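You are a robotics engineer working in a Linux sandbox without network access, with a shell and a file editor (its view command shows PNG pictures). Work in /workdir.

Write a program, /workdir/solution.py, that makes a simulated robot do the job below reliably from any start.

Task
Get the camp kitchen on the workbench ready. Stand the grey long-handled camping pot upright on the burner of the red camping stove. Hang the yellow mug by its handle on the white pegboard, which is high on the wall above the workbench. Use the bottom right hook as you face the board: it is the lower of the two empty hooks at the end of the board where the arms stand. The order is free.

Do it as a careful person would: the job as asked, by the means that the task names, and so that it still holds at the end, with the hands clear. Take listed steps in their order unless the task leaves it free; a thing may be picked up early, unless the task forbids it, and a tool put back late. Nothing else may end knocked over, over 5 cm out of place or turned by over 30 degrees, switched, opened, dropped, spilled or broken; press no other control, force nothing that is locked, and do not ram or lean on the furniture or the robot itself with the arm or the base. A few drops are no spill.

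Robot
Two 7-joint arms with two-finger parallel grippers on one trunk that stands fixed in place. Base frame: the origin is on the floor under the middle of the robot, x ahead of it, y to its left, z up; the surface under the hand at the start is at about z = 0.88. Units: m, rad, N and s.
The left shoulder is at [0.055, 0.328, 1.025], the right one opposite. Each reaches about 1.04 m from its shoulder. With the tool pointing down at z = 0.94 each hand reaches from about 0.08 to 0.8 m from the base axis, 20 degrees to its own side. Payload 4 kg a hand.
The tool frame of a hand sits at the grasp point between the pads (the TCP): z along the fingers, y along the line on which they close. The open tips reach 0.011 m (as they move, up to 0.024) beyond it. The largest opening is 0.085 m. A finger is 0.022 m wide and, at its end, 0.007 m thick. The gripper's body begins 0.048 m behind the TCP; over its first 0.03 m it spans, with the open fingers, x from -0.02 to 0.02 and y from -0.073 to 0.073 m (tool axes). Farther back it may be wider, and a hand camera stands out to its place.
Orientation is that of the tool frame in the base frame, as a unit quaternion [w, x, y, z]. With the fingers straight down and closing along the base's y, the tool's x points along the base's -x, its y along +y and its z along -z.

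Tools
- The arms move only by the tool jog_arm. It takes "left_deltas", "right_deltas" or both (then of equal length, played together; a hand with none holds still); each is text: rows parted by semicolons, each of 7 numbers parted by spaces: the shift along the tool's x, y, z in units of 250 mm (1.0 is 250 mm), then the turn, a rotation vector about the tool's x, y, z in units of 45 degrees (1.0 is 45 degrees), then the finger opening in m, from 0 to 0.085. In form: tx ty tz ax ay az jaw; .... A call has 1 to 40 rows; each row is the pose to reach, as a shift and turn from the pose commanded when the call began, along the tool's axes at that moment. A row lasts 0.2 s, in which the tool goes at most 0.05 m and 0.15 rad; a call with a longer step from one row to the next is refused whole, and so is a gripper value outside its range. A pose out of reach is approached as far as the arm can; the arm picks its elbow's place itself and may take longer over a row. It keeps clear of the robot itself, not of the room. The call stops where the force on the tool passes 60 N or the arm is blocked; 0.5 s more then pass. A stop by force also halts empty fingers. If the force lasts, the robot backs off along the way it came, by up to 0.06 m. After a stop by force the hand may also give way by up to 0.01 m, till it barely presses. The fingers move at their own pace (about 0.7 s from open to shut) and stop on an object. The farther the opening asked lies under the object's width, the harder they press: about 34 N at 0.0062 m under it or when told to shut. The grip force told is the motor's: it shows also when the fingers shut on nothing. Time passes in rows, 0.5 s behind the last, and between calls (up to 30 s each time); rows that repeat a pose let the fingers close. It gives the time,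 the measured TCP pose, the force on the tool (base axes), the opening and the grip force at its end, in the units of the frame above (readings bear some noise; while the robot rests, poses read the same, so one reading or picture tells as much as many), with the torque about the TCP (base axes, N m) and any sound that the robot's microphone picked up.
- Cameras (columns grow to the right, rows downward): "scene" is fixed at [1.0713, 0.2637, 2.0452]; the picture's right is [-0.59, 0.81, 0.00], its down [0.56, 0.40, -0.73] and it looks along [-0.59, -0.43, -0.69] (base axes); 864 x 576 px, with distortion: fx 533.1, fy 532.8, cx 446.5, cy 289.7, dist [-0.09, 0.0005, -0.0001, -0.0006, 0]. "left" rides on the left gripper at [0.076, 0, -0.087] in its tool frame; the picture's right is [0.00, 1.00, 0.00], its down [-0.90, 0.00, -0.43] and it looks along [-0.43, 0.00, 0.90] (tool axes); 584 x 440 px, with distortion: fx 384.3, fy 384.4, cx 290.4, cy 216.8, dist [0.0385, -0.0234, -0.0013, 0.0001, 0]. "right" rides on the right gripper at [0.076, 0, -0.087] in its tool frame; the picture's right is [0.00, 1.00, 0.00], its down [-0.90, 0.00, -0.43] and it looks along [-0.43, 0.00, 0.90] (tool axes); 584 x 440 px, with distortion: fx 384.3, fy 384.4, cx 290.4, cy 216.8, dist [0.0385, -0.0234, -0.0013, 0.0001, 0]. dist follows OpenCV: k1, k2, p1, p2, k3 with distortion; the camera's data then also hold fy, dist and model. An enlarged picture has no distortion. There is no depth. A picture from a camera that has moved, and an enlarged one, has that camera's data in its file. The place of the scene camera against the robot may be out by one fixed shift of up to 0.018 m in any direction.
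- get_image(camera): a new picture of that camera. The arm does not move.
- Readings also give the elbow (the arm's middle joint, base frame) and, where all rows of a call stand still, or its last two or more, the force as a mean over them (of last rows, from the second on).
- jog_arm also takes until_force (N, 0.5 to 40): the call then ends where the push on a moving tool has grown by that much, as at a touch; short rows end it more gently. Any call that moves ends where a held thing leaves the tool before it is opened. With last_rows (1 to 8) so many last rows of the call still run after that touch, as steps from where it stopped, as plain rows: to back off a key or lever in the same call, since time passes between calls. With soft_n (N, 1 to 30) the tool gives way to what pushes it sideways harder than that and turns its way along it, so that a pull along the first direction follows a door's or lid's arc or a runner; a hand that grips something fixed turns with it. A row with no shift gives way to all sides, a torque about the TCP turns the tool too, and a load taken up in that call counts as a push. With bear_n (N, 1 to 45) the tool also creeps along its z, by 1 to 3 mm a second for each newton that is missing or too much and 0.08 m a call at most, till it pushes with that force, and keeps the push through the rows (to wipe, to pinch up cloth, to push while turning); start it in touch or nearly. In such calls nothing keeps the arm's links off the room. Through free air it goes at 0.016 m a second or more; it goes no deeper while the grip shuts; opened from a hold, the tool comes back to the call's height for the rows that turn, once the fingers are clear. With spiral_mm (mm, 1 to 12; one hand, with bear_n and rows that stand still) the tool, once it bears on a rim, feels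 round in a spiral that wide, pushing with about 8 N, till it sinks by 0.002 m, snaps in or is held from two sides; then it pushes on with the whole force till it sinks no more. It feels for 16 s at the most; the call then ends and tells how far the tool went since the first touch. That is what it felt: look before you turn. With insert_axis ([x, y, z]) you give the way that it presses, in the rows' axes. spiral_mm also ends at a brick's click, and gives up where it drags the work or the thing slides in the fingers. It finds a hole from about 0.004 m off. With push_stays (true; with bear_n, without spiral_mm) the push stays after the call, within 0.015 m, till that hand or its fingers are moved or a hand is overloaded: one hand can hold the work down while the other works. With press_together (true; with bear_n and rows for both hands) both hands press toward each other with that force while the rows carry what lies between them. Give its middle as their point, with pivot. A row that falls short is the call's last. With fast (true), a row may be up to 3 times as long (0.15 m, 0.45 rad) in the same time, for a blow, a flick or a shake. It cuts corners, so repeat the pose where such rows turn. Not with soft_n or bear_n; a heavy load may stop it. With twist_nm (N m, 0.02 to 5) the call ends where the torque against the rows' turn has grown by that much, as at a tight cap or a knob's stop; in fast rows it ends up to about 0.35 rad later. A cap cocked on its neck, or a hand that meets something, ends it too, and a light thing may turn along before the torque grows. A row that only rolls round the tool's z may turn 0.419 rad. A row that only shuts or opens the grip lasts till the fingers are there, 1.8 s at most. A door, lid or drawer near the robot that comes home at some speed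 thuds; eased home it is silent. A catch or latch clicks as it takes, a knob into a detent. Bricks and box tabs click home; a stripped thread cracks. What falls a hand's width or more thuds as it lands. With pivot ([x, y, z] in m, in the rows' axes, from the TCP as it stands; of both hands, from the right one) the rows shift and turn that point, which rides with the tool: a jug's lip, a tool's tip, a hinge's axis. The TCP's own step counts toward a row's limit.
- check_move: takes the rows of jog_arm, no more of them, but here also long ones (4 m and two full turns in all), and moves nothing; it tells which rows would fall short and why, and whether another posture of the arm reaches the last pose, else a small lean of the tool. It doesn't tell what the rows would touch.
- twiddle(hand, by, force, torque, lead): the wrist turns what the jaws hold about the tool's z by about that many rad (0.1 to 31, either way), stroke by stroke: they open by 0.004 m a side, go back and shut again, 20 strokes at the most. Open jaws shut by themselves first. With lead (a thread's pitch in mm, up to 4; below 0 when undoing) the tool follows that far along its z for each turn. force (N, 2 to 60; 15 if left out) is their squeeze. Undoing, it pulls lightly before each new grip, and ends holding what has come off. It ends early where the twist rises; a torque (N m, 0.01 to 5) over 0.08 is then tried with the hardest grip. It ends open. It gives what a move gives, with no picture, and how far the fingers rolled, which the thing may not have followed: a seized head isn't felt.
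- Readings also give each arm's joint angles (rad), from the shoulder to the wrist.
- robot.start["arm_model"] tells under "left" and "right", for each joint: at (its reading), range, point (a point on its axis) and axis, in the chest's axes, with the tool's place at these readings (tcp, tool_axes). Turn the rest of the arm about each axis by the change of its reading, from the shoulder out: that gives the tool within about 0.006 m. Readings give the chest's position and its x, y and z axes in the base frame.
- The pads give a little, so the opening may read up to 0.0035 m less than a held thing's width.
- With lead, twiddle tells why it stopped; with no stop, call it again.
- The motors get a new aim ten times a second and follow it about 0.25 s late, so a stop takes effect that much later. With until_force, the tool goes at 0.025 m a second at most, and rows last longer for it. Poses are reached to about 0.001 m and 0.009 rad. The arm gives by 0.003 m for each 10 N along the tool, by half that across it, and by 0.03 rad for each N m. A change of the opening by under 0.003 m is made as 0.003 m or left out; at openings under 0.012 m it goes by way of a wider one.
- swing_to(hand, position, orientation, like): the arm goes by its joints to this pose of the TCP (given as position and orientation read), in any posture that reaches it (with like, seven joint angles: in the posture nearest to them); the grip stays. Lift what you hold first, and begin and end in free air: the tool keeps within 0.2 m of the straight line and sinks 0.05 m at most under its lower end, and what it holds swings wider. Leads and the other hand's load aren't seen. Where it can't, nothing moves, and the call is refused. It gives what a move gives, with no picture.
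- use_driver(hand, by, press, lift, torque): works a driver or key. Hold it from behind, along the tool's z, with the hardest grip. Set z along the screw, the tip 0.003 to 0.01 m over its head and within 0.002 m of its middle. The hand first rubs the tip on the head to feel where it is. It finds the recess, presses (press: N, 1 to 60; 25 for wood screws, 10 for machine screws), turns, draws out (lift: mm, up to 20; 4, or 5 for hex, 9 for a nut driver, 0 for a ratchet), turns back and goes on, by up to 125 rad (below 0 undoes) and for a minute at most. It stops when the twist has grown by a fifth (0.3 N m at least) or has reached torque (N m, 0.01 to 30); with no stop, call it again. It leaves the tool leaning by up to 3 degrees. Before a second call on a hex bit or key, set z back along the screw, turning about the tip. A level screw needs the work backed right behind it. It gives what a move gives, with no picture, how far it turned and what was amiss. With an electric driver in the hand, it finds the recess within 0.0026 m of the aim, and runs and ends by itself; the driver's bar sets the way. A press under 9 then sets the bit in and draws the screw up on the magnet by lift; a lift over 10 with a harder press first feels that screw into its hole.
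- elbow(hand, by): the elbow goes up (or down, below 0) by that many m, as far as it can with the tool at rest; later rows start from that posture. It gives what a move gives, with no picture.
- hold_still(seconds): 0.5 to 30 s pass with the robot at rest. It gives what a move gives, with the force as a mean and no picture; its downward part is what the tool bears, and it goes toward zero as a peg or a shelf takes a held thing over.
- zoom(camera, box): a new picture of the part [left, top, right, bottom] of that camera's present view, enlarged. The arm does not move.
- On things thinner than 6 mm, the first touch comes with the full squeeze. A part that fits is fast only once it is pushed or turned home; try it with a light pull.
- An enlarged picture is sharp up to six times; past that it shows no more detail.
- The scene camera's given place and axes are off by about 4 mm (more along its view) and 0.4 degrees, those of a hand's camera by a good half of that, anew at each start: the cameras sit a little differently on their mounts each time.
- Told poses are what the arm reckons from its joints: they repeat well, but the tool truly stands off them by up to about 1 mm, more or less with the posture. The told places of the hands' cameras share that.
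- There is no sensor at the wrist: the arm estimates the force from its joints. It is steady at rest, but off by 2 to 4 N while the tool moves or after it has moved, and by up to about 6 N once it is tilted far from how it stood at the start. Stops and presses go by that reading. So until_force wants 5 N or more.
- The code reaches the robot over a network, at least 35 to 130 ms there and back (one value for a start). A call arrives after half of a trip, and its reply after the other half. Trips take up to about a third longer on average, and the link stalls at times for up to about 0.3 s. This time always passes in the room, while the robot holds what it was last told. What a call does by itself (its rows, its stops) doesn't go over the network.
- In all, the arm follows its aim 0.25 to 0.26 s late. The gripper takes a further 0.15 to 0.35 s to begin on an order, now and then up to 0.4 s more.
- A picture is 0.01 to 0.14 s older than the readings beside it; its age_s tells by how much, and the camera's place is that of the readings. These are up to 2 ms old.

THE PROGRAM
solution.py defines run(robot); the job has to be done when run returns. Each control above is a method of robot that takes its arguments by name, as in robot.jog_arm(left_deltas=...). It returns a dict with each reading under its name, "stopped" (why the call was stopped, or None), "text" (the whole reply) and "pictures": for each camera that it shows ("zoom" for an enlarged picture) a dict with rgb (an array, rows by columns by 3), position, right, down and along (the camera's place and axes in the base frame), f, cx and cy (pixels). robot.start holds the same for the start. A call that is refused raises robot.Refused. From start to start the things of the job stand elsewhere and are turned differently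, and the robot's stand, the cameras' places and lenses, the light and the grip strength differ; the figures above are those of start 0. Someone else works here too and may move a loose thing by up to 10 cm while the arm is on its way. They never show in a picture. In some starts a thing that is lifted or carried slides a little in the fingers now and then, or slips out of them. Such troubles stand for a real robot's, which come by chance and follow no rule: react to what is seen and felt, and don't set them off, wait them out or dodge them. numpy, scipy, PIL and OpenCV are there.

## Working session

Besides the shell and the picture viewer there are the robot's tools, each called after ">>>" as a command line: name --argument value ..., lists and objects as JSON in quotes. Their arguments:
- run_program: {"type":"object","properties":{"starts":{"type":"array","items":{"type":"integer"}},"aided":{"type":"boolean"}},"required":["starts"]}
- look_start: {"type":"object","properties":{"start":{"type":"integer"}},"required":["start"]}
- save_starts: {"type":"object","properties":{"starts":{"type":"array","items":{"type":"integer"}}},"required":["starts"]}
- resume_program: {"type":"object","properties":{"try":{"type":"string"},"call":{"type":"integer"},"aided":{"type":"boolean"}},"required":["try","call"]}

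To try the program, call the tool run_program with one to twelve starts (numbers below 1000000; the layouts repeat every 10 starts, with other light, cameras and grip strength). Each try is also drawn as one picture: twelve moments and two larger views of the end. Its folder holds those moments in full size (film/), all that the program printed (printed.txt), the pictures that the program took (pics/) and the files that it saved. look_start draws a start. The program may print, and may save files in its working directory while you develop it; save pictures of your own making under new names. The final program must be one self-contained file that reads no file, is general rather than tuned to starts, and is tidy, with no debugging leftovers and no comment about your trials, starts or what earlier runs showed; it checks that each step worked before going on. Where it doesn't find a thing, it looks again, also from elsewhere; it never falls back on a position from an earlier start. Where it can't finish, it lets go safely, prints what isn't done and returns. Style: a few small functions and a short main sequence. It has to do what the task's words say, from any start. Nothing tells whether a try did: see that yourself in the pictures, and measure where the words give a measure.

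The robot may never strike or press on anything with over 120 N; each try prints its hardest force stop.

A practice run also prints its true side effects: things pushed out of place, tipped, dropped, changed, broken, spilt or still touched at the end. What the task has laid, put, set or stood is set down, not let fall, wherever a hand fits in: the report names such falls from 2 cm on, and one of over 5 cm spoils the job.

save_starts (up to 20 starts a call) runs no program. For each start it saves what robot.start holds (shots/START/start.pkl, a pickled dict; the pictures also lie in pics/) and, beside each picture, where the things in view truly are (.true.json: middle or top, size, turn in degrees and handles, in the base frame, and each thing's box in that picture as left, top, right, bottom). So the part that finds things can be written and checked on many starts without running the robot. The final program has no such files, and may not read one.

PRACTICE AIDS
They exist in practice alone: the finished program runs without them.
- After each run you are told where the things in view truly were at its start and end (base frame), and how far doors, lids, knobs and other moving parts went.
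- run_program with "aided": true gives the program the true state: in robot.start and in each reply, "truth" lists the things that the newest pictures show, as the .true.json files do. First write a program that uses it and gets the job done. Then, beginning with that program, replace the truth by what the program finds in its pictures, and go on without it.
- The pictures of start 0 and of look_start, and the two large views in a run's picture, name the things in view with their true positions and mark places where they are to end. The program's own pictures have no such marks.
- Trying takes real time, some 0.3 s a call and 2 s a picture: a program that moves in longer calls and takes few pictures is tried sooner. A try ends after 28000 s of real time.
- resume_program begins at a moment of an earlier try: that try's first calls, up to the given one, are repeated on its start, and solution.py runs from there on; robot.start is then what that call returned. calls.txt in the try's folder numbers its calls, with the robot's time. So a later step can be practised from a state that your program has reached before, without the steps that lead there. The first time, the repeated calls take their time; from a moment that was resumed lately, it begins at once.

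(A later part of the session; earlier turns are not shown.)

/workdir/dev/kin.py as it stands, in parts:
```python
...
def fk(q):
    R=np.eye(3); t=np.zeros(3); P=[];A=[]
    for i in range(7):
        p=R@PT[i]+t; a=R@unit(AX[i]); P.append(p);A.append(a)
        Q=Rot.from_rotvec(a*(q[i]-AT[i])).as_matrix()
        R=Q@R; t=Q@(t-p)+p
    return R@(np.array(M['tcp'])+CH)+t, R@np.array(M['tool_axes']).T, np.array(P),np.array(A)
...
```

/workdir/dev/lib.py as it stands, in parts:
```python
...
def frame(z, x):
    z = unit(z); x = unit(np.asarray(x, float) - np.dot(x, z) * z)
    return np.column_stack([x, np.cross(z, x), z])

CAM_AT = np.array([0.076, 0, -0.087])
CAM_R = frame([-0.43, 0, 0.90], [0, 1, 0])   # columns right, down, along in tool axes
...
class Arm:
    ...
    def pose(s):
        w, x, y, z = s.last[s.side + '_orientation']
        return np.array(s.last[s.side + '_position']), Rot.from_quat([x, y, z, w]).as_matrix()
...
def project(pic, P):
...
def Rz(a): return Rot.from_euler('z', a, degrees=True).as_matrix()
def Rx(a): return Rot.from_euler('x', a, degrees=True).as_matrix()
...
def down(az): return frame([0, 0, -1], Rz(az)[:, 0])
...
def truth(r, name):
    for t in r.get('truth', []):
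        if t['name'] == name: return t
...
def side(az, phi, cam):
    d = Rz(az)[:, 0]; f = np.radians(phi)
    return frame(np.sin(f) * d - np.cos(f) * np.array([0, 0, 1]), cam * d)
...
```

```bash
cd /workdir; cat > dev/e5.py <<'EOF'
LIKE = [-2.0, -0.7, -1.6, 1.3, 0.0, 1.4, 0.3]
SHOULDER = np.array([0.055, -0.328, 1.025])
Z = np.array([0, 0, 1.0])
def brief(r):
    out = ''
    for n in ('camping pot', 'mug', 'butane table stove trivet', 'empty seltzer can'):
        t = truth(r, n)
        if t and n in ('camping pot', 'mug'): out += ' %s %s y%s t%s' % (n[-3:], t['centre'], t['yaw'], t['tilt'])
    return out
class A2(Arm):
    def log(s, tag, p, R):
        q, Q = s.pose(); r = s.last
        print('%-9s t%.0f' % (tag, r['time_s']), np.round(p, 3), 'err %.4f %.3f' % (np.linalg.norm(q - p), Rot.from_matrix(Q.T @ R).magnitude()), 'q', np.round(r['right_joint angles'], 2), 'F', r['right_contact_force'], 'w', r['right_width'], brief(r), ('STOP ' + r['stopped']) if r['stopped'] else '')
    def go(s, p, R=None, step=0.04, turn=0.12, jaw=None, tag='go', **kw):
        if R is None: R = s.pose()[1]
        while True:
            rows = s.rows(p, R, step, turn, jaw)
            s.last = s.robot.jog_arm(right_deltas=';'.join(rows[:40]), **kw)
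            if len(rows) <= 40 or s.last['stopped']: break
        s.log(tag, p, R)
    def swing(s, p, R, tag='swing'):
        x, y, z, w = Rot.from_matrix(R).as_quat()
        s.last = s.robot.swing_to(hand='right', position=[float(v) for v in p], orientation=[w, x, y, z], like=LIKE)
        s.log(tag, p, R)
    def snap(s, name, cam=None, box=None):
        cam = cam or s.side
        r = s.robot.get_image(camera=cam) if box is None else s.robot.zoom(camera=cam, box=[int(b) for b in box])
        pic = dict(r['pictures'][cam if box is None else 'zoom'])
        s.n += 1; s.seen = r
        pic['truth'] = r.get('truth'); pic['tool'] = s.pose(); pic['width'] = s.last['right_width']
        pickle.dump(pic, open('%02d_%s.pkl' % (s.n, name), 'wb'))
        print('   snap', s.n, name, brief(r))
        return pic
def view(T, R, d): return np.array(T) - R @ (CAM_AT + d * CAM_R[:, 2])
def reach(p, R): return np.linalg.norm(p - 0.31 * R[:, 2] - SHOULDER)
def wrap(a): return (a + 180) % 360 - 180
def standing(a, name, tag):
    a.snap(tag); t = truth(a.seen, name)
    if t is None:
        a.snap(tag + '_scene', 'scene'); t = truth(a.seen, name)
    if t['tilt'] > 8: raise RuntimeError('%s tilted: %s' % (name, t))
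    return unpack(t)
def unpack(t):
    yaw, d = (t['yaw'], 0.0195) if t['name'] == 'mug' else (wrap(t['yaw'] - 90), 0.0535)
    o = np.array(t['centre']) - Rz(yaw)[:, 0] * d; o[2] = t['foot_top_z'][0]
    return o, yaw
def same(u, v, tol=0.008): return np.linalg.norm(u[0] - v[0]) < tol and abs(wrap(u[1] - v[1])) < 8

def do_pot(a, robot):
    pot = unpack(truth(robot.start, 'camping pot'))
    burner = np.array(truth(robot.start, 'butane table stove trivet')['top'])
    a.swing([0.45, -0.25, 1.15], down(0)); a.snap('home')
    a.swing(burner + [-0.04, 0.05, 0.15], down(20)); a.snap('burner')
    for k in range(4):
        az = wrap(pot[1] - 40); R = down(az)
        a.swing(view(pot[0] + 0.086 * Z, R, 0.28), R); pot = standing(a, 'camping pot', 'pot_hi')
        az = wrap(pot[1] - 40); R = down(az)
        g = pot[0] + Rz(az + 90)[:, 0] * 0.069 + (0.086 - 0.018) * Z
        a.go(g + 0.07 * Z, R, jaw=0.04)
        p2 = standing(a, 'camping pot', 'pot_pre')
        if not same(pot, p2): pot = p2; continue
        a.go(g, step=0.01, until_force=8); p2 = standing(a, 'camping pot', 'pot_at')
        if not same(pot, p2): pot = p2; a.go(g + 0.1 * Z); continue
        break
    a.go(g, jaw=0); a.snap('pot_shut')
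    a.go(g + 0.14 * Z, step=0.025, tag='lift'); a.snap('pot_lift')
    R2 = Rz(60 - pot[1]) @ R
    g2 = burner + Rz(110)[:, 0] * 0.069 + (0.086 - 0.018) * Z
    a.go(g2 + 0.035 * Z, R2, step=0.03, tag='carry'); a.snap('pot_over')
    t = truth(a.seen, 'camping pot'); o, _ = unpack(t)
    if o[2] < 0.97: raise RuntimeError('pot lost %s' % t)
    p = a.pose()[0] + (burner - o) + 0.012 * Z
    a.go(p, step=0.01); a.snap('pot_low')
    a.go(p - 0.03 * Z, step=0.002, until_force=5); a.snap('pot_touch')
    a.go(a.pose()[0], jaw=0.04)
    a.go(a.pose()[0] + 0.09 * Z); a.snap('pot_done')
    return pot[0]

GP = np.array([0, 0, 0.075]); GR = side(-50, 60, -1)
def hook_pose(tip, y, z, gam):
    Rm = Rx(gam) @ frame([-1, 0, 0], [0, 0, 1])
    return tip + [0, y, z] + Rm @ (GP - [0.0718, 0, 0.050]), Rm @ GR
def do_hook(a, robot):
    hook = np.array(truth(robot.start, 'bottom right pegboard hook')['top'])
    tip = hook + [0, 0.037, 0.0167]
    a.swing([0.52, -0.25, 1.2], side(-60, 50, -1)); a.go(a.pose()[0], jaw=0.085)
    for k, (p, R) in enumerate([([0.54, -0.30, 1.38], hook_pose(tip, 0, 0, 20)[1]), ([0.52, -0.34, 1.54], hook_pose(tip, 0, 0, 36)[1]), ([0.58, -0.38, 1.47], Rz(-10) @ hook_pose(tip, 0, 0, 25)[1])]):
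        a.swing(p, R); a.snap('survey%d' % k)
    for gam in (42, 8):
        R = hook_pose(tip, 0, 0, gam)[1]
        a.swing(view(hook, R, 0.24), R); pic = a.snap('fine%d' % gam)
        u, v = project(pic, hook); a.snap('finez%d' % gam, box=[u - 120, v - 90, u + 120, v + 90])
    a.swing([0.54, -0.30, 1.38], hook_pose(tip, 0, 0, 20)[1])
    return tip

def first_grip(mug):
    o, yaw = mug; best = None
    for lean in (30, 35, 40, 45, 50, 55):
        for az in range(-100, 40, 5):
            d = abs(wrap(az - yaw)); R = side(az, lean, 1)
            if 52 < d < 128 or not 0.3 < reach(o + GP, R) < 0.722: continue
            cost = lean + 0.5 * abs(wrap(az - 40 - yaw - 10))
            if best is None or cost < best[0]: best = cost, az, R
    return best[1:]
def take(a, mug, grip, tag, hi):
    for k in range(4):
        R = grip(mug); g = mug[0] + GP
        a.swing(g + hi(R), R); m2 = standing(a, 'mug', tag + '_hi')
        if not same(mug, m2, 0.02): mug = m2; continue
        a.go(g - 0.065 * R[:, 2], R); m2 = standing(a, 'mug', tag + '_pre')
        if not same(mug, m2, 0.003): mug = m2; a.go(g + hi(R)); continue
        a.go(g, step=0.01, until_force=6); m2 = standing(a, 'mug', tag + '_at')
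        if not same(mug, m2, 0.003): mug = m2; a.go(g - 0.065 * R[:, 2]); a.go(g + hi(R)); continue
        a.go(g, jaw=0)
        return mug, g, R
    raise RuntimeError('mug not taken')
def do_mug(a, robot, spot, tip):
    mug = unpack(truth(robot.start, 'mug'))
    a.swing([0.55, -0.15, 1.18], side(-40, 35, 1)); a.snap('mug_far')
    mug, g, R = take(a, mug, lambda m: first_grip(m)[1], 'mug', lambda R: -0.16 * R[:, 2])
    a.go(g + [0, 0, 0.02], step=0.01, tag='lift'); a.snap('mug_lift')
    a.go(g + [-0.05, 0, 0.16], step=0.025); a.snap('mug_up')
    g = spot + GP; R2 = Rz(wrap(-42 - mug[1])) @ R
    a.swing(g + 0.16 * Z, R2, 'carry'); a.snap('mug_carried')
    a.go(g + 0.012 * Z, step=0.025); a.snap('mug_over')
    a.go(g - 0.012 * Z, step=0.002, until_force=5)
    a.go(a.pose()[0], jaw=0.085)
    a.go(g - 0.065 * a.pose()[1][:, 2]); mug = standing(a, 'mug', 'mug_put')
    a.swing(g + [0.0, 0.02, 0.14], down(45)); mug = standing(a, 'mug', 'mug_top')
    mug, g, R = take(a, mug, lambda m: Rz(m[1]) @ GR, 'mug2', lambda R: -0.085 * R[:, 2] + 0.035 * Z)
    a.go(g + 0.02 * Z, step=0.01, tag='lift'); a.snap('mug2_lift')
    a.go(g + 0.14 * Z)
    p, R = hook_pose(tip, 0.05, 0.03, 30)
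    a.swing([0.55, -0.33, 1.40], R, 'way'); a.snap('way')
    a.swing(p, R); a.snap('pre_hook')
    for k, w in enumerate([(0.02, 0.026, 30), (-0.003, 0.017, 30), (-0.022, -0.001, 30), (-0.032, -0.001, 0)]):
        a.go(*hook_pose(tip, *w), step=0.005, turn=0.06, until_force=6)
    a.snap('in')
    a.go(*hook_pose(tip, -0.032, -0.02, 0), step=0.001, until_force=5)
    a.go(a.pose()[0], jaw=0.085)
    p, R = a.pose()
    a.go(p - 0.03 * R[:, 2], step=0.005)
    a.go(p - 0.10 * R[:, 2], step=0.02); a.snap('hung')
    a.swing([0.55, -0.33, 1.40], hook_pose(tip, 0, 0, 25)[1]); a.snap('end')
def run(robot):
    a = A2(robot)
    pic = dict(robot.start['pictures']['scene']); pic['truth'] = robot.start['truth']; pickle.dump(pic, open('00_scene.pkl', 'wb'))
    print(brief(robot.start))
    try:
        place = do_pot(a, robot)
        tip = do_hook(a, robot)
        do_mug(a, robot, place + [0.035, -0.02, 0], tip)
    except (RuntimeError, robot.Refused) as e:
        print('FAILED', e); a.snap('fail_scene', 'scene'); a.snap('fail')
EOF
cat dev/lib.py dev/e5.py > solution.py
```

```text
(no output)
```

>>> run_program --starts '[3,5]' --aided true

```text
start 3: the program ran to its end; ended at 39 s after 28 calls; force stops 0; side effects: none; picture: runs/006_start3/film.png
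truly, at the start (base frame, m): camping pot middle [0.474, -0.12, 0.923], turned 110.0 degrees; butane table stove trivet top [0.565, -0.41, 0.983], turned 180.0 degrees; mug middle [0.83, -0.139, 0.936], turned -90.0 degrees; bottom right pegboard hook top [0.682, -0.571, 1.553], turned 180.0 degrees; butane table stove knob middle [0.405, -0.271, 0.918], turned to 0.0 degrees (shut 0.0, open 180.0); butane canister middle [0.403, -0.41, 0.922], turned 180.0 degrees; butane table stove canister lock middle [0.383, -0.472, 0.936], slid to 0.0 (shut 0.0, open 0.016); felt pads drawer middle [0.331, -0.562, 1.278], slid to 0.0 (shut 0.0, open 0.105); chalk drawer middle [0.434, -0.562, 1.278], slid to 0.0 (shut 0.0, open 0.105); butane table stove middle [0.52, -0.41, 0.931], turned 180.0 degrees; shims drawer middle [0.228, -0.562, 1.278], slid to 0.0 (shut 0.0, open 0.105); rivets drawer middle [0.331, -0.562, 1.346], slid to 0.0 (shut 0.0, open 0.105); eyelets drawer middle [0.434, -0.562, 1.346], slid to 0.0 (shut 0.0, open 0.105); cotters drawer middle [0.228, -0.562, 1.346], slid to 0.0 (shut 0.0, open 0.105); empty seltzer can middle [0.63, -0.16, 0.941], turned -20.0 degrees; wire nuts drawer middle [0.331, -0.562, 1.414], slid to 0.0 (shut 0.0, open 0.105)
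truly, at the end (base frame, m): camping pot middle [0.579, -0.358, 1.026], turned 164.0 degrees; mug middle [0.83, -0.139, 0.936], turned -90.0 degrees; bottom right pegboard hook top [0.682, -0.571, 1.553], turned 180.0 degrees; can crusher lever middle [0.781, -0.329, 1.231], turned to 88.0 degrees (shut 0.0, open 88.0); can crusher ram middle [0.8, -0.25, 1.108], slid to 0.115 (shut 0.0, open 0.115); empty seltzer can middle [0.63, -0.16, 0.941], turned -20.0 degrees; butane table stove knob middle [0.405, -0.271, 0.918], turned to 0.0 degrees (shut 0.0, open 180.0); butane table stove middle [0.52, -0.41, 0.931], turned 180.0 degrees; empty seltzer can middle [0.63, -0.08, 0.941], turned -90.0 degrees; chalk drawer middle [0.434, -0.562, 1.278], slid to 0.0 (shut 0.0, open 0.105); butane canister middle [0.403, -0.41, 0.922], turned 180.0 degrees; eyelets drawer middle [0.434, -0.562, 1.346], slid to 0.0 (shut 0.0, open 0.105); butane table stove canister lock middle [0.383, -0.472, 0.936], slid to 0.0 (shut 0.0, open 0.016); felt pads drawer middle [0.331, -0.562, 1.278], slid to 0.0 (shut 0.0, open 0.105); fuses drawer middle [0.434, -0.562, 1.414], slid to 0.0 (shut 0.0, open 0.105); rivets drawer middle [0.331, -0.562, 1.346], slid to 0.0 (shut 0.0, open 0.105)
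truly, parts that move: butane table stove knob turns from 0 (shut) to 180 (open) degrees: 0 at the start, 0 to 0 on the way, 0 at the end; butane table stove canister lock slides from 0 (shut) to 16 (open) mm: 0 at the start, 0 to 0 on the way, 0 at the end; felt pads drawer slides from 0 (shut) to 105 (open) mm: 0 at the start, 0 to 0 on the way, 0 at the end; chalk drawer slides from 0 (shut) to 105 (open) mm: 0 at the start, 0 to 0 on the way, 0 at the end; shims drawer slides from 0 (shut) to 105 (open) mm: 0 at the start, 0 to 0 on the way, 0 at the end; rivets drawer slides from 0 (shut) to 105 (open) mm: 0 at the start, 0 to 0 on the way, 0 at the end; eyelets drawer slides from 0 (shut) to 105 (open) mm: 0 at the start, 0 to 0 on the way, 0 at the end; cotters drawer slides from 0 (shut) to 105 (open) mm: 0 at the start, 0 to 0 on the way, 0 at the end
9, 0.936] y-90.0 t0
lift      t24 [ 0.447 -0.073  1.088] err 0.0026 0.024 q [-1.91 -0.7  -1.68  1.25 -0.71  1.75 -0.3 ] F [-0.4, -0.1, -5.0] w 0.0036  pot [0.481, -0.107, 1.05] y122.0 t5 mug [0.83, -0.139, 0.936] y-90.0 t0 
   snap 7 pot_lift  pot [0.481, -0.107, 1.05] y122.0 t5 mug [0.83, -0.139, 0.936] y-90.0 t0
carry     t26 [ 0.541 -0.345  1.086] err 0.0018 0.007 q [-2.62 -0.61 -1.96  1.18 -0.56  1.68  0.86] F [0.0, 0.3, -4.3] w 0.0028  pot [0.586, -0.346, 1.049] y164.0 t5 mug [0.83, -0.139, 0.936] y-90.0 t0 
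   snap 8 pot_over  pot [0.586, -0.347, 1.049] y164.0 t5 mug [0.83, -0.139, 0.936] y-90.0 t0
go        t28 [ 0.535 -0.356  1.082] err 0.0011 0.003 q [-2.62 -0.6  -1.95  1.22 -0.55  1.66  0.89] F [-0.7, -0.6, -3.6] w 0.0028  pot [0.58, -0.359, 1.044] y164.0 t5 mug [0.83, -0.139, 0.936] y-90.0 t0 
   snap 9 pot_low  pot [0.58, -0.359, 1.044] y164.0 t5 mug [0.83, -0.139, 0.936] y-90.0 t0
go        t31 [ 0.535 -0.356  1.052] err 0.0150 0.010 q [-2.6  -0.61 -1.94  1.27 -0.56  1.6   0.9 ] F [-1.1, -0.1, -2.8] w 0.0028  pot [0.581, -0.358, 1.03] y164.0 t4 mug [0.83, -0.139, 0.936] y-90.0 t0 STOP stopped in row 11 (right hand): the force on the tool changed by as much as was asked; the commanded pose now lies on the row's line, as far along as the tool got
   snap 10 pot_touch  pot [0.581, -0.358, 1.03] y164.0 t4 mug [0.83, -0.139, 0.936] y-90.0 t0
go        t32 [ 0.536 -0.356  1.067] err 0.0004 0.007 q [-2.61 -0.61 -1.95  1.26 -0.56  1.61  0.91] F [-0.4, -0.6, -1.0] w 0.04  pot [0.579, -0.358, 1.026] y164.0 t0 mug [0.83, -0.139, 0.936] y-90.0 t0 
go        t33 [ 0.536 -0.356  1.157] err 0.0008 0.000 q [-2.7  -0.58 -1.94  0.97 -0.56  1.88  0.85] F [-0.1, -0.2, -0.4] w 0.04  pot [0.579, -0.358, 1.026] y164.0 t0 mug [0.83, -0.139, 0.936] y-90.0 t0 
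   snap 11 pot_done  pot [0.579, -0.358, 1.026] y164.0 t0 mug [0.83, -0.139, 0.936] y-90.0 t0
swing     t37 [ 0.52 -0.25  1.2 ] err 0.0003 0.003 q [-1.9  -0.44 -2.17  1.31  0.5   1.41  1.7 ] F [0.5, 0.4, -0.5] w 0.04  pot [0.579, -0.358, 1.026] y164.0 t0 mug [0.83, -0.139, 0.936] y-90.0 t0 
go        t39 [ 0.52 -0.25  1.2 ] err 0.0001 0.001 q [-1.9  -0.44 -2.17  1.32  0.5   1.41  1.7 ] F [0.4, 0.3, -0.4] w 0.0852  pot [0.579, -0.358, 1.026] y164.0 t0 mug [0.83, -0.139, 0.936] y-90.0 t0 
FAILED it found no way there; nothing moved
   snap 12 fail_scene  pot [0.579, -0.358, 1.026] y164.0 t0 mug [0.83, -0.139, 0.936] y-90.0 t0
   snap 13 fail  pot [0.579, -0.358, 1.026] y164.0 t0 mug [0.83, -0.139, 0.936] y-90.0 t0

start 5: the program ran to its end; ended at 43 s after 28 calls; force stops 0; side effects: none; picture: runs/006_start5/film.png
truly, at the start (base frame, m): camping pot middle [0.474, -0.22, 0.923], turned 110.0 degrees; butane table stove trivet top [0.565, -0.51, 0.983], turned 180.0 degrees; mug middle [0.83, -0.239, 0.936], turned -90.0 degrees; bottom right pegboard hook top [0.682, -0.671, 1.553], turned 180.0 degrees; butane table stove knob middle [0.405, -0.371, 0.918], turned to 0.0 degrees (shut 0.0, open 180.0); butane canister middle [0.403, -0.51, 0.922], turned 180.0 degrees; butane table stove canister lock middle [0.383, -0.572, 0.936], slid to 0.0 (shut 0.0, open 0.016); butane table stove middle [0.52, -0.51, 0.931], turned 180.0 degrees; empty seltzer can middle [0.63, -0.26, 0.941], turned -20.0 degrees; empty seltzer can middle [0.63, -0.18, 0.941], turned -90.0 degrees; felt pads drawer middle [0.331, -0.662, 1.278], slid to 0.0 (shut 0.0, open 0.105); chalk drawer middle [0.434, -0.662, 1.278], slid to 0.0 (shut 0.0, open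 0.105); shims drawer middle [0.228, -0.662, 1.278], slid to 0.0 (shut 0.0, open 0.105); rivets drawer middle [0.331, -0.662, 1.346], slid to 0.0 (shut 0.0, open 0.105); eyelets drawer middle [0.434, -0.662, 1.346], slid to 0.0 (shut 0.0, open 0.105); cotters drawer middle [0.228, -0.662, 1.346], slid to 0.0 (shut 0.0, open 0.105)
truly, at the end (base frame, m): camping pot middle [0.582, -0.46, 1.026], turned 160.0 degrees; mug middle [0.83, -0.239, 0.936], turned -90.0 degrees; bottom right pegboard hook top [0.682, -0.671, 1.553], turned 180.0 degrees; empty seltzer can middle [0.63, -0.26, 0.941], turned -20.0 degrees; empty seltzer can middle [0.63, -0.18, 0.941], turned -90.0 degrees; can crusher ram middle [0.8, -0.35, 1.108], slid to 0.115 (shut 0.0, open 0.115); can crusher lever middle [0.781, -0.429, 1.231], turned to 88.0 degrees (shut 0.0, open 88.0); butane table stove knob middle [0.405, -0.371, 0.918], turned to 0.0 degrees (shut 0.0, open 180.0); butane table stove middle [0.52, -0.51, 0.931], turned 180.0 degrees; butane canister middle [0.403, -0.51, 0.922], turned 180.0 degrees; chalk drawer middle [0.434, -0.662, 1.278], slid to 0.0 (shut 0.0, open 0.105); butane table stove canister lock middle [0.383, -0.572, 0.936], slid to 0.0 (shut 0.0, open 0.016); eyelets drawer middle [0.434, -0.662, 1.346], slid to 0.0 (shut 0.0, open 0.105)
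truly, parts that move: butane table stove knob turns from 0 (shut) to 180 (open) degrees: 0 at the start, 0 to 0 on the way, 0 at the end; butane table stove canister lock slides from 0 (shut) to 16 (open) mm: 0 at the start, 0 to 0 on the way, 0 at the end; felt pads drawer slides from 0 (shut) to 105 (open) mm: 0 at the start, 0 to 0 on the way, 0 at the end; chalk drawer slides from 0 (shut) to 105 (open) mm: 0 at the start, 0 to 0 on the way, 0 at the end; shims drawer slides from 0 (shut) to 105 (open) mm: 0 at the start, 0 to 0 on the way, 0 at the end; rivets drawer slides from 0 (shut) to 105 (open) mm: 0 at the start, 0 to 0 on the way, 0 at the end; eyelets drawer slides from 0 (shut) to 105 (open) mm: 0 at the start, 0 to 0 on the way, 0 at the end; cotters drawer slides from 0 (shut) to 105 (open) mm: 0 at the start, 0 to 0 on the way, 0 at the end
0.239, 0.936] y-90.0 t0
lift      t28 [ 0.447 -0.173  1.088] err 0.0027 0.029 q [-1.97 -0.59 -1.64  1.41 -0.6   1.66 -0.1 ] F [-1.4, -0.5, -4.5] w 0.0048  pot [0.481, -0.211, 1.059] y119.0 t4 mug [0.83, -0.239, 0.936] y-90.0 t0 
   snap 7 pot_lift  pot [0.481, -0.211, 1.059] y119.0 t4 mug [0.83, -0.239, 0.936] y-90.0 t0
carry     t31 [ 0.541 -0.445  1.086] err 0.0006 0.005 q [-2.87 -0.63 -2.01  1.13 -0.56  1.69  1.05] F [-2.5, -1.5, -3.8] w 0.0048  pot [0.59, -0.45, 1.059] y159.0 t3 mug [0.83, -0.239, 0.936] y-90.0 t0 
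   snap 8 pot_over  pot [0.59, -0.45, 1.059] y159.0 t3 mug [0.83, -0.239, 0.936] y-90.0 t0
go        t32 [ 0.536 -0.455  1.071] err 0.0006 0.004 q [-2.87 -0.63 -2.    1.19 -0.56  1.64  1.08] F [1.2, 1.6, -1.9] w 0.0048  pot [0.584, -0.461, 1.044] y159.0 t3 mug [0.83, -0.239, 0.936] y-90.0 t0 
   snap 9 pot_low  pot [0.584, -0.461, 1.044] y159.0 t3 mug [0.83, -0.239, 0.936] y-90.0 t0
go        t34 [ 0.536 -0.455  1.041] err 0.0205 0.002 q [-2.87 -0.63 -2.02  1.22 -0.55  1.61  1.08] F [-1.0, 0.1, -2.9] w 0.0048  pot [0.584, -0.46, 1.034] y159.0 t3 mug [0.83, -0.239, 0.936] y-90.0 t0 STOP stopped in row 7 (right hand): the force on the tool changed by as much as was asked; the commanded pose now lies on the row's line, as far along as the tool got
   snap 10 pot_touch  pot [0.584, -0.46, 1.034] y159.0 t3 mug [0.83, -0.239, 0.936] y-90.0 t0
go        t36 [ 0.535 -0.455  1.062] err 0.0001 0.000 q [-2.87 -0.63 -2.02  1.22 -0.55  1.61  1.08] F [-0.5, -0.4, -2.3] w 0.0399  pot [0.582, -0.46, 1.026] y160.0 t0 mug [0.83, -0.239, 0.936] y-90.0 t0 
go        t37 [ 0.535 -0.455  1.152] err 0.0013 0.003 q [-2.95 -0.6  -2.01  0.92 -0.57  1.88  1.02] F [0.5, -0.1, -1.7] w 0.0399  pot [0.582, -0.46, 1.026] y160.0 t0 mug [0.83, -0.239, 0.936] y-90.0 t0 
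   snap 11 pot_done  pot [0.582, -0.46, 1.026] y160.0 t0 mug [0.83, -0.239, 0.936] y-90.0 t0
swing     t41 [ 0.52 -0.25  1.2 ] err 0.0002 0.004 q [-1.94 -0.42 -2.25  1.31  0.54  1.43  1.67] F [2.3, -0.6, 1.1] w 0.0399  pot [0.582, -0.46, 1.026] y160.0 t0 mug [0.83, -0.239, 0.936] y-90.0 t0 
go        t42 [ 0.52 -0.25  1.2 ] err 0.0001 0.005 q [-1.93 -0.42 -2.25  1.32  0.54  1.42  1.67] F [3.6, -0.9, 0.3] w 0.0853  pot [0.582, -0.46, 1.026] y160.0 t0 mug [0.83, -0.239, 0.936] y-90.0 t0 
FAILED it found no way there; nothing moved
   snap 12 fail_scene  pot [0.582, -0.46, 1.026] y160.0 t0 mug [0.83, -0.239, 0.936] y-90.0 t0
   snap 13 fail  pot [0.582, -0.46, 1.026] y160.0 t0 mug [0.83, -0.239, 0.936] y-90.0 t0
```

```bash
cd /workdir; cut -c1-200 runs/006_start3/printed.txt | head -30; cat runs/006_start3/calls.txt | cut -c1-250 | tail -8
```

```text
 pot [0.474, -0.12, 0.923] y110.0 t0 mug [0.83, -0.139, 0.936] y-90.0 t0
swing     t9 [ 0.45 -0.25  1.15] err 0.0004 0.004 q [-2.15 -0.45 -1.74  1.27 -0.45  1.77  0.3 ] F [-0.9, -1.2, 0.7] w 0.0852  pot [0.474, -0.12, 0.923] y110.0 t0 mug [0.83, -0.139, 0.936] y-90.0 t0 
   snap 1 home  pot [0.474, -0.12, 0.923] y110.0 t0 mug [0.83, -0.139, 0.936] y-90.0 t0
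swing     t12 [ 0.525 -0.36   1.133] err 0.0005 0.002 q [-2.66 -0.56 -1.94  1.1  -0.53  1.78  0.87] F [-1.4, -1.4, 0.2] w 0.0852  pot [0.474, -0.12, 0.923] y110.0 t0 mug [0.83, -0.139, 0.936] y-90.0 t
   snap 2 burner  pot [0.474, -0.12, 0.923] y110.0 t0 mug [0.83, -0.139, 0.936] y-90.0 t0
swing     t15 [ 0.466 -0.154  1.132] err 0.0006 0.004 q [-2.05 -0.62 -1.66  1.19 -0.64  1.83 -0.17] F [-0.3, -1.5, 0.1] w 0.0852  pot [0.474, -0.12, 0.923] y110.0 t0 mug [0.83, -0.139, 0.936] y-90.0 t
   snap 3 pot_hi  pot [0.474, -0.12, 0.923] y110.0 t0 mug [0.83, -0.139, 0.936] y-90.0 t0
go        t17 [ 0.447 -0.073  1.018] err 0.0008 0.005 q [-1.87 -0.75 -1.71  1.42 -0.74  1.59 -0.25] F [0.4, -1.4, 0.0] w 0.04  pot [0.474, -0.12, 0.923] y110.0 t0 mug [0.83, -0.139, 0.936] y-90.0 t0 
   snap 4 pot_pre  pot [0.474, -0.12, 0.923] y110.0 t0 mug [0.83, -0.139, 0.936] y-90.0 t0
go        t20 [ 0.447 -0.073  0.948] err 0.0008 0.002 q [-1.87 -0.83 -1.76  1.56 -0.82  1.44 -0.18] F [-0.2, -0.3, 0.4] w 0.04  pot [0.474, -0.12, 0.923] y110.0 t0 mug [0.83, -0.139, 0.936] y-90.0 t0 
   snap 5 pot_at  pot [0.474, -0.12, 0.923] y110.0 t0 mug [0.83, -0.139, 0.936] y-90.0 t0
go        t22 [ 0.447 -0.073  0.948] err 0.0018 0.018 q [-1.87 -0.84 -1.75  1.55 -0.81  1.46 -0.19] F [-1.4, -0.8, 4.2] w 0.0052  pot [0.48, -0.111, 0.924] y117.0 t1 mug [0.83, -0.139, 0.936] y-90.0 t
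   snap 6 pot_shut  pot [0.48, -0.111, 0.924] y117.0 t1 mug [0.83, -0.139, 0.936] y-90.0 t0
lift      t24 [ 0.447 -0.073  1.088] err 0.0026 0.024 q [-1.91 -0.7  -1.68  1.25 -0.71  1.75 -0.3 ] F [-0.4, -0.1, -5.0] w 0.0036  pot [0.481, -0.107, 1.05] y122.0 t5 mug [0.83, -0.139, 0.936] y-90.0 
   snap 7 pot_lift  pot [0.481, -0.107, 1.05] y122.0 t5 mug [0.83, -0.139, 0.936] y-90.0 t0
carry     t26 [ 0.541 -0.345  1.086] err 0.0018 0.007 q [-2.62 -0.61 -1.96  1.18 -0.56  1.68  0.86] F [0.0, 0.3, -4.3] w 0.0028  pot [0.586, -0.346, 1.049] y164.0 t5 mug [0.83, -0.139, 0.936] y-90.0 t
   snap 8 pot_over  pot [0.586, -0.347, 1.049] y164.0 t5 mug [0.83, -0.139, 0.936] y-90.0 t0
go        t28 [ 0.535 -0.356  1.082] err 0.0011 0.003 q [-2.62 -0.6  -1.95  1.22 -0.55  1.66  0.89] F [-0.7, -0.6, -3.6] w 0.0028  pot [0.58, -0.359, 1.044] y164.0 t5 mug [0.83, -0.139, 0.936] y-90.0 
   snap 9 pot_low  pot [0.58, -0.359, 1.044] y164.0 t5 mug [0.83, -0.139, 0.936] y-90.0 t0
go        t31 [ 0.535 -0.356  1.052] err 0.0150 0.010 q [-2.6  -0.61 -1.94  1.27 -0.56  1.6   0.9 ] F [-1.1, -0.1, -2.8] w 0.0028  pot [0.581, -0.358, 1.03] y164.0 t4 mug [0.83, -0.139, 0.936] y-90.0 
   snap 10 pot_touch  pot [0.581, -0.358, 1.03] y164.0 t4 mug [0.83, -0.139, 0.936] y-90.0 t0
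go        t32 [ 0.536 -0.356  1.067] err 0.0004 0.007 q [-2.61 -0.61 -1.95  1.26 -0.56  1.61  0.91] F [-0.4, -0.6, -1.0] w 0.04  pot [0.579, -0.358, 1.026] y164.0 t0 mug [0.83, -0.139, 0.936] y-90.0 t
go        t33 [ 0.536 -0.356  1.157] err 0.0008 0.000 q [-2.7  -0.58 -1.94  0.97 -0.56  1.88  0.85] F [-0.1, -0.2, -0.4] w 0.04  pot [0.579, -0.358, 1.026] y164.0 t0 mug [0.83, -0.139, 0.936] y-90.0 t
   snap 11 pot_done  pot [0.579, -0.358, 1.026] y164.0 t0 mug [0.83, -0.139, 0.936] y-90.0 t0
swing     t37 [ 0.52 -0.25  1.2 ] err 0.0003 0.003 q [-1.9  -0.44 -2.17  1.31  0.5   1.41  1.7 ] F [0.5, 0.4, -0.5] w 0.04  pot [0.579, -0.358, 1.026] y164.0 t0 mug [0.83, -0.139, 0.936] y-90.0 t0 
go        t39 [ 0.52 -0.25  1.2 ] err 0.0001 0.001 q [-1.9  -0.44 -2.17  1.32  0.5   1.41  1.7 ] F [0.4, 0.3, -0.4] w 0.0852  pot [0.579, -0.358, 1.026] y164.0 t0 mug [0.83, -0.139, 0.936] y-90.0 t0 
FAILED it found no way there; nothing moved
   snap 12 fail_scene  pot [0.579, -0.358, 1.026] y164.0 t0 mug [0.83, -0.139, 0.936] y-90.0 t0
   snap 13 fail  pot [0.579, -0.358, 1.026] y164.0 t0 mug [0.83, -0.139, 0.936] y-90.0 t0
20 30.7 s get_image
21 32.1 s jog_arm
22 33.3 s jog_arm
23 33.4 s get_image
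24 37.2 s swing_to
25 38.8 s jog_arm
26 38.9 s get_image
27 39.0 s get_image
```

```bash
cd /workdir; cat > dev/f6.py <<'EOF'
exec(open('/workdir/dev/fake.py').read())
x,Q,P,A=fk(np.zeros(7)); print(x,Q,P,A,sep='\n')
for i in range(20):
    S=pickle.load(open('/workdir/shots/%d/start.pkl'%i,'rb')); print(S['chest position'],np.round(S['right_position'],3),np.round(S['right_joint angles'],2),np.round(S['left_position'],3))
EOF
python3 dev/f6.py
```

```text
[ 0.06  -0.329  2.069]
[[-1. -0.  0.]
 [ 0. -1. -0.]
 [ 0. -0.  1.]]
[[ 0.06  -0.33   0.896]
 [ 0.06  -0.336  1.025]
 [ 0.06  -0.342  1.235]
 [ 0.06  -0.336  1.446]
 [ 0.06  -0.329  1.654]
 [ 0.06  -0.329  1.76 ]
 [ 0.06  -0.329  1.927]]
[[ 0.  0.  1.]
 [ 0.  1.  0.]
 [-0.  0. -1.]
 [-0.  1. -0.]
 [ 0.  0. -1.]
 [ 0.  1.  0.]
 [-0.  0. -1.]]
[0.0, -0.0001, 1.0248] [ 0.374 -0.335  1.129] [-1.92 -0.38 -1.33  1.57 -0.38  1.66 -2.58] [0.374 0.336 1.13 ]
[0.0001, -0.0, 1.0248] [ 0.374 -0.335  1.129] [-1.92 -0.38 -1.33  1.57 -0.38  1.66 -2.57] [0.373 0.336 1.129]
[0.0, -0.0001, 1.025] [ 0.374 -0.335  1.129] [-1.92 -0.38 -1.33  1.57 -0.38  1.66 -2.58] [0.374 0.336 1.13 ]
[0.0, -0.0001, 1.0249] [ 0.374 -0.336  1.129] [-1.92 -0.38 -1.33  1.57 -0.38  1.66 -2.58] [0.373 0.336 1.129]
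[-0.0001, 0.0, 1.0248] [ 0.374 -0.335  1.13 ] [-1.92 -0.38 -1.33  1.57 -0.38  1.66 -2.57] [0.373 0.335 1.129]
[0.0001, -0.0001, 1.0247] [ 0.374 -0.335  1.129] [-1.92 -0.39 -1.33  1.57 -0.38  1.66 -2.57] [0.373 0.335 1.13 ]
[0.0001, 0.0001, 1.0247] [ 0.373 -0.335  1.129] [-1.92 -0.38 -1.33  1.57 -0.37  1.66 -2.58] [0.374 0.336 1.13 ]
[0.0002, 0.0001, 1.0248] [ 0.374 -0.335  1.13 ] [-1.92 -0.38 -1.33  1.57 -0.38  1.66 -2.58] [0.374 0.335 1.13 ]
[-0.0001, -0.0, 1.0249] [ 0.374 -0.335  1.13 ] [-1.91 -0.38 -1.33  1.57 -0.38  1.66 -2.58] [0.374 0.335 1.13 ]
[0.0001, -0.0, 1.0249] [ 0.374 -0.336  1.13 ] [-1.92 -0.38 -1.33  1.57 -0.38  1.66 -2.57] [0.374 0.335 1.129]
[0.0001, 0.0001, 1.0247] [ 0.374 -0.335  1.129] [-1.92 -0.38 -1.33  1.57 -0.38  1.66 -2.57] [0.373 0.336 1.13 ]
[0.0001, 0.0002, 1.0247] [ 0.374 -0.335  1.129] [-1.92 -0.38 -1.33  1.57 -0.38  1.66 -2.58] [0.373 0.335 1.129]
[-0.0001, 0.0001, 1.0249] [ 0.374 -0.335  1.13 ] [-1.92 -0.38 -1.33  1.57 -0.38  1.66 -2.57] [0.373 0.336 1.129]
[0.0001, -0.0003, 1.0248] [ 0.375 -0.335  1.13 ] [-1.91 -0.38 -1.33  1.57 -0.38  1.66 -2.57] [0.374 0.336 1.13 ]
[0.0001, 0.0001, 1.0248] [ 0.374 -0.335  1.129] [-1.92 -0.38 -1.33  1.57 -0.38  1.66 -2.58] [0.374 0.335 1.13 ]
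[0.0, -0.0, 1.0246] [ 0.374 -0.336  1.13 ] [-1.92 -0.38 -1.33  1.57 -0.38  1.66 -2.57] [0.374 0.336 1.129]
[0.0002, -0.0002, 1.0249] [ 0.374 -0.336  1.13 ] [-1.92 -0.38 -1.33  1.57 -0.38  1.66 -2.58] [0.374 0.335 1.13 ]
[0.0, -0.0001, 1.0248] [ 0.374 -0.336  1.13 ] [-1.92 -0.38 -1.33  1.57 -0.38  1.66 -2.57] [0.373 0.336 1.129]
[-0.0, -0.0, 1.0248] [ 0.374 -0.335  1.129] [-1.92 -0.39 -1.33  1.57 -0.38  1.66 -2.58] [0.374 0.336 1.129]
[0.0, 0.0001, 1.0248] [ 0.374 -0.335  1.13 ] [-1.92 -0.38 -1.33  1.57 -0.38  1.66 -2.58] [0.373 0.335 1.129]
```

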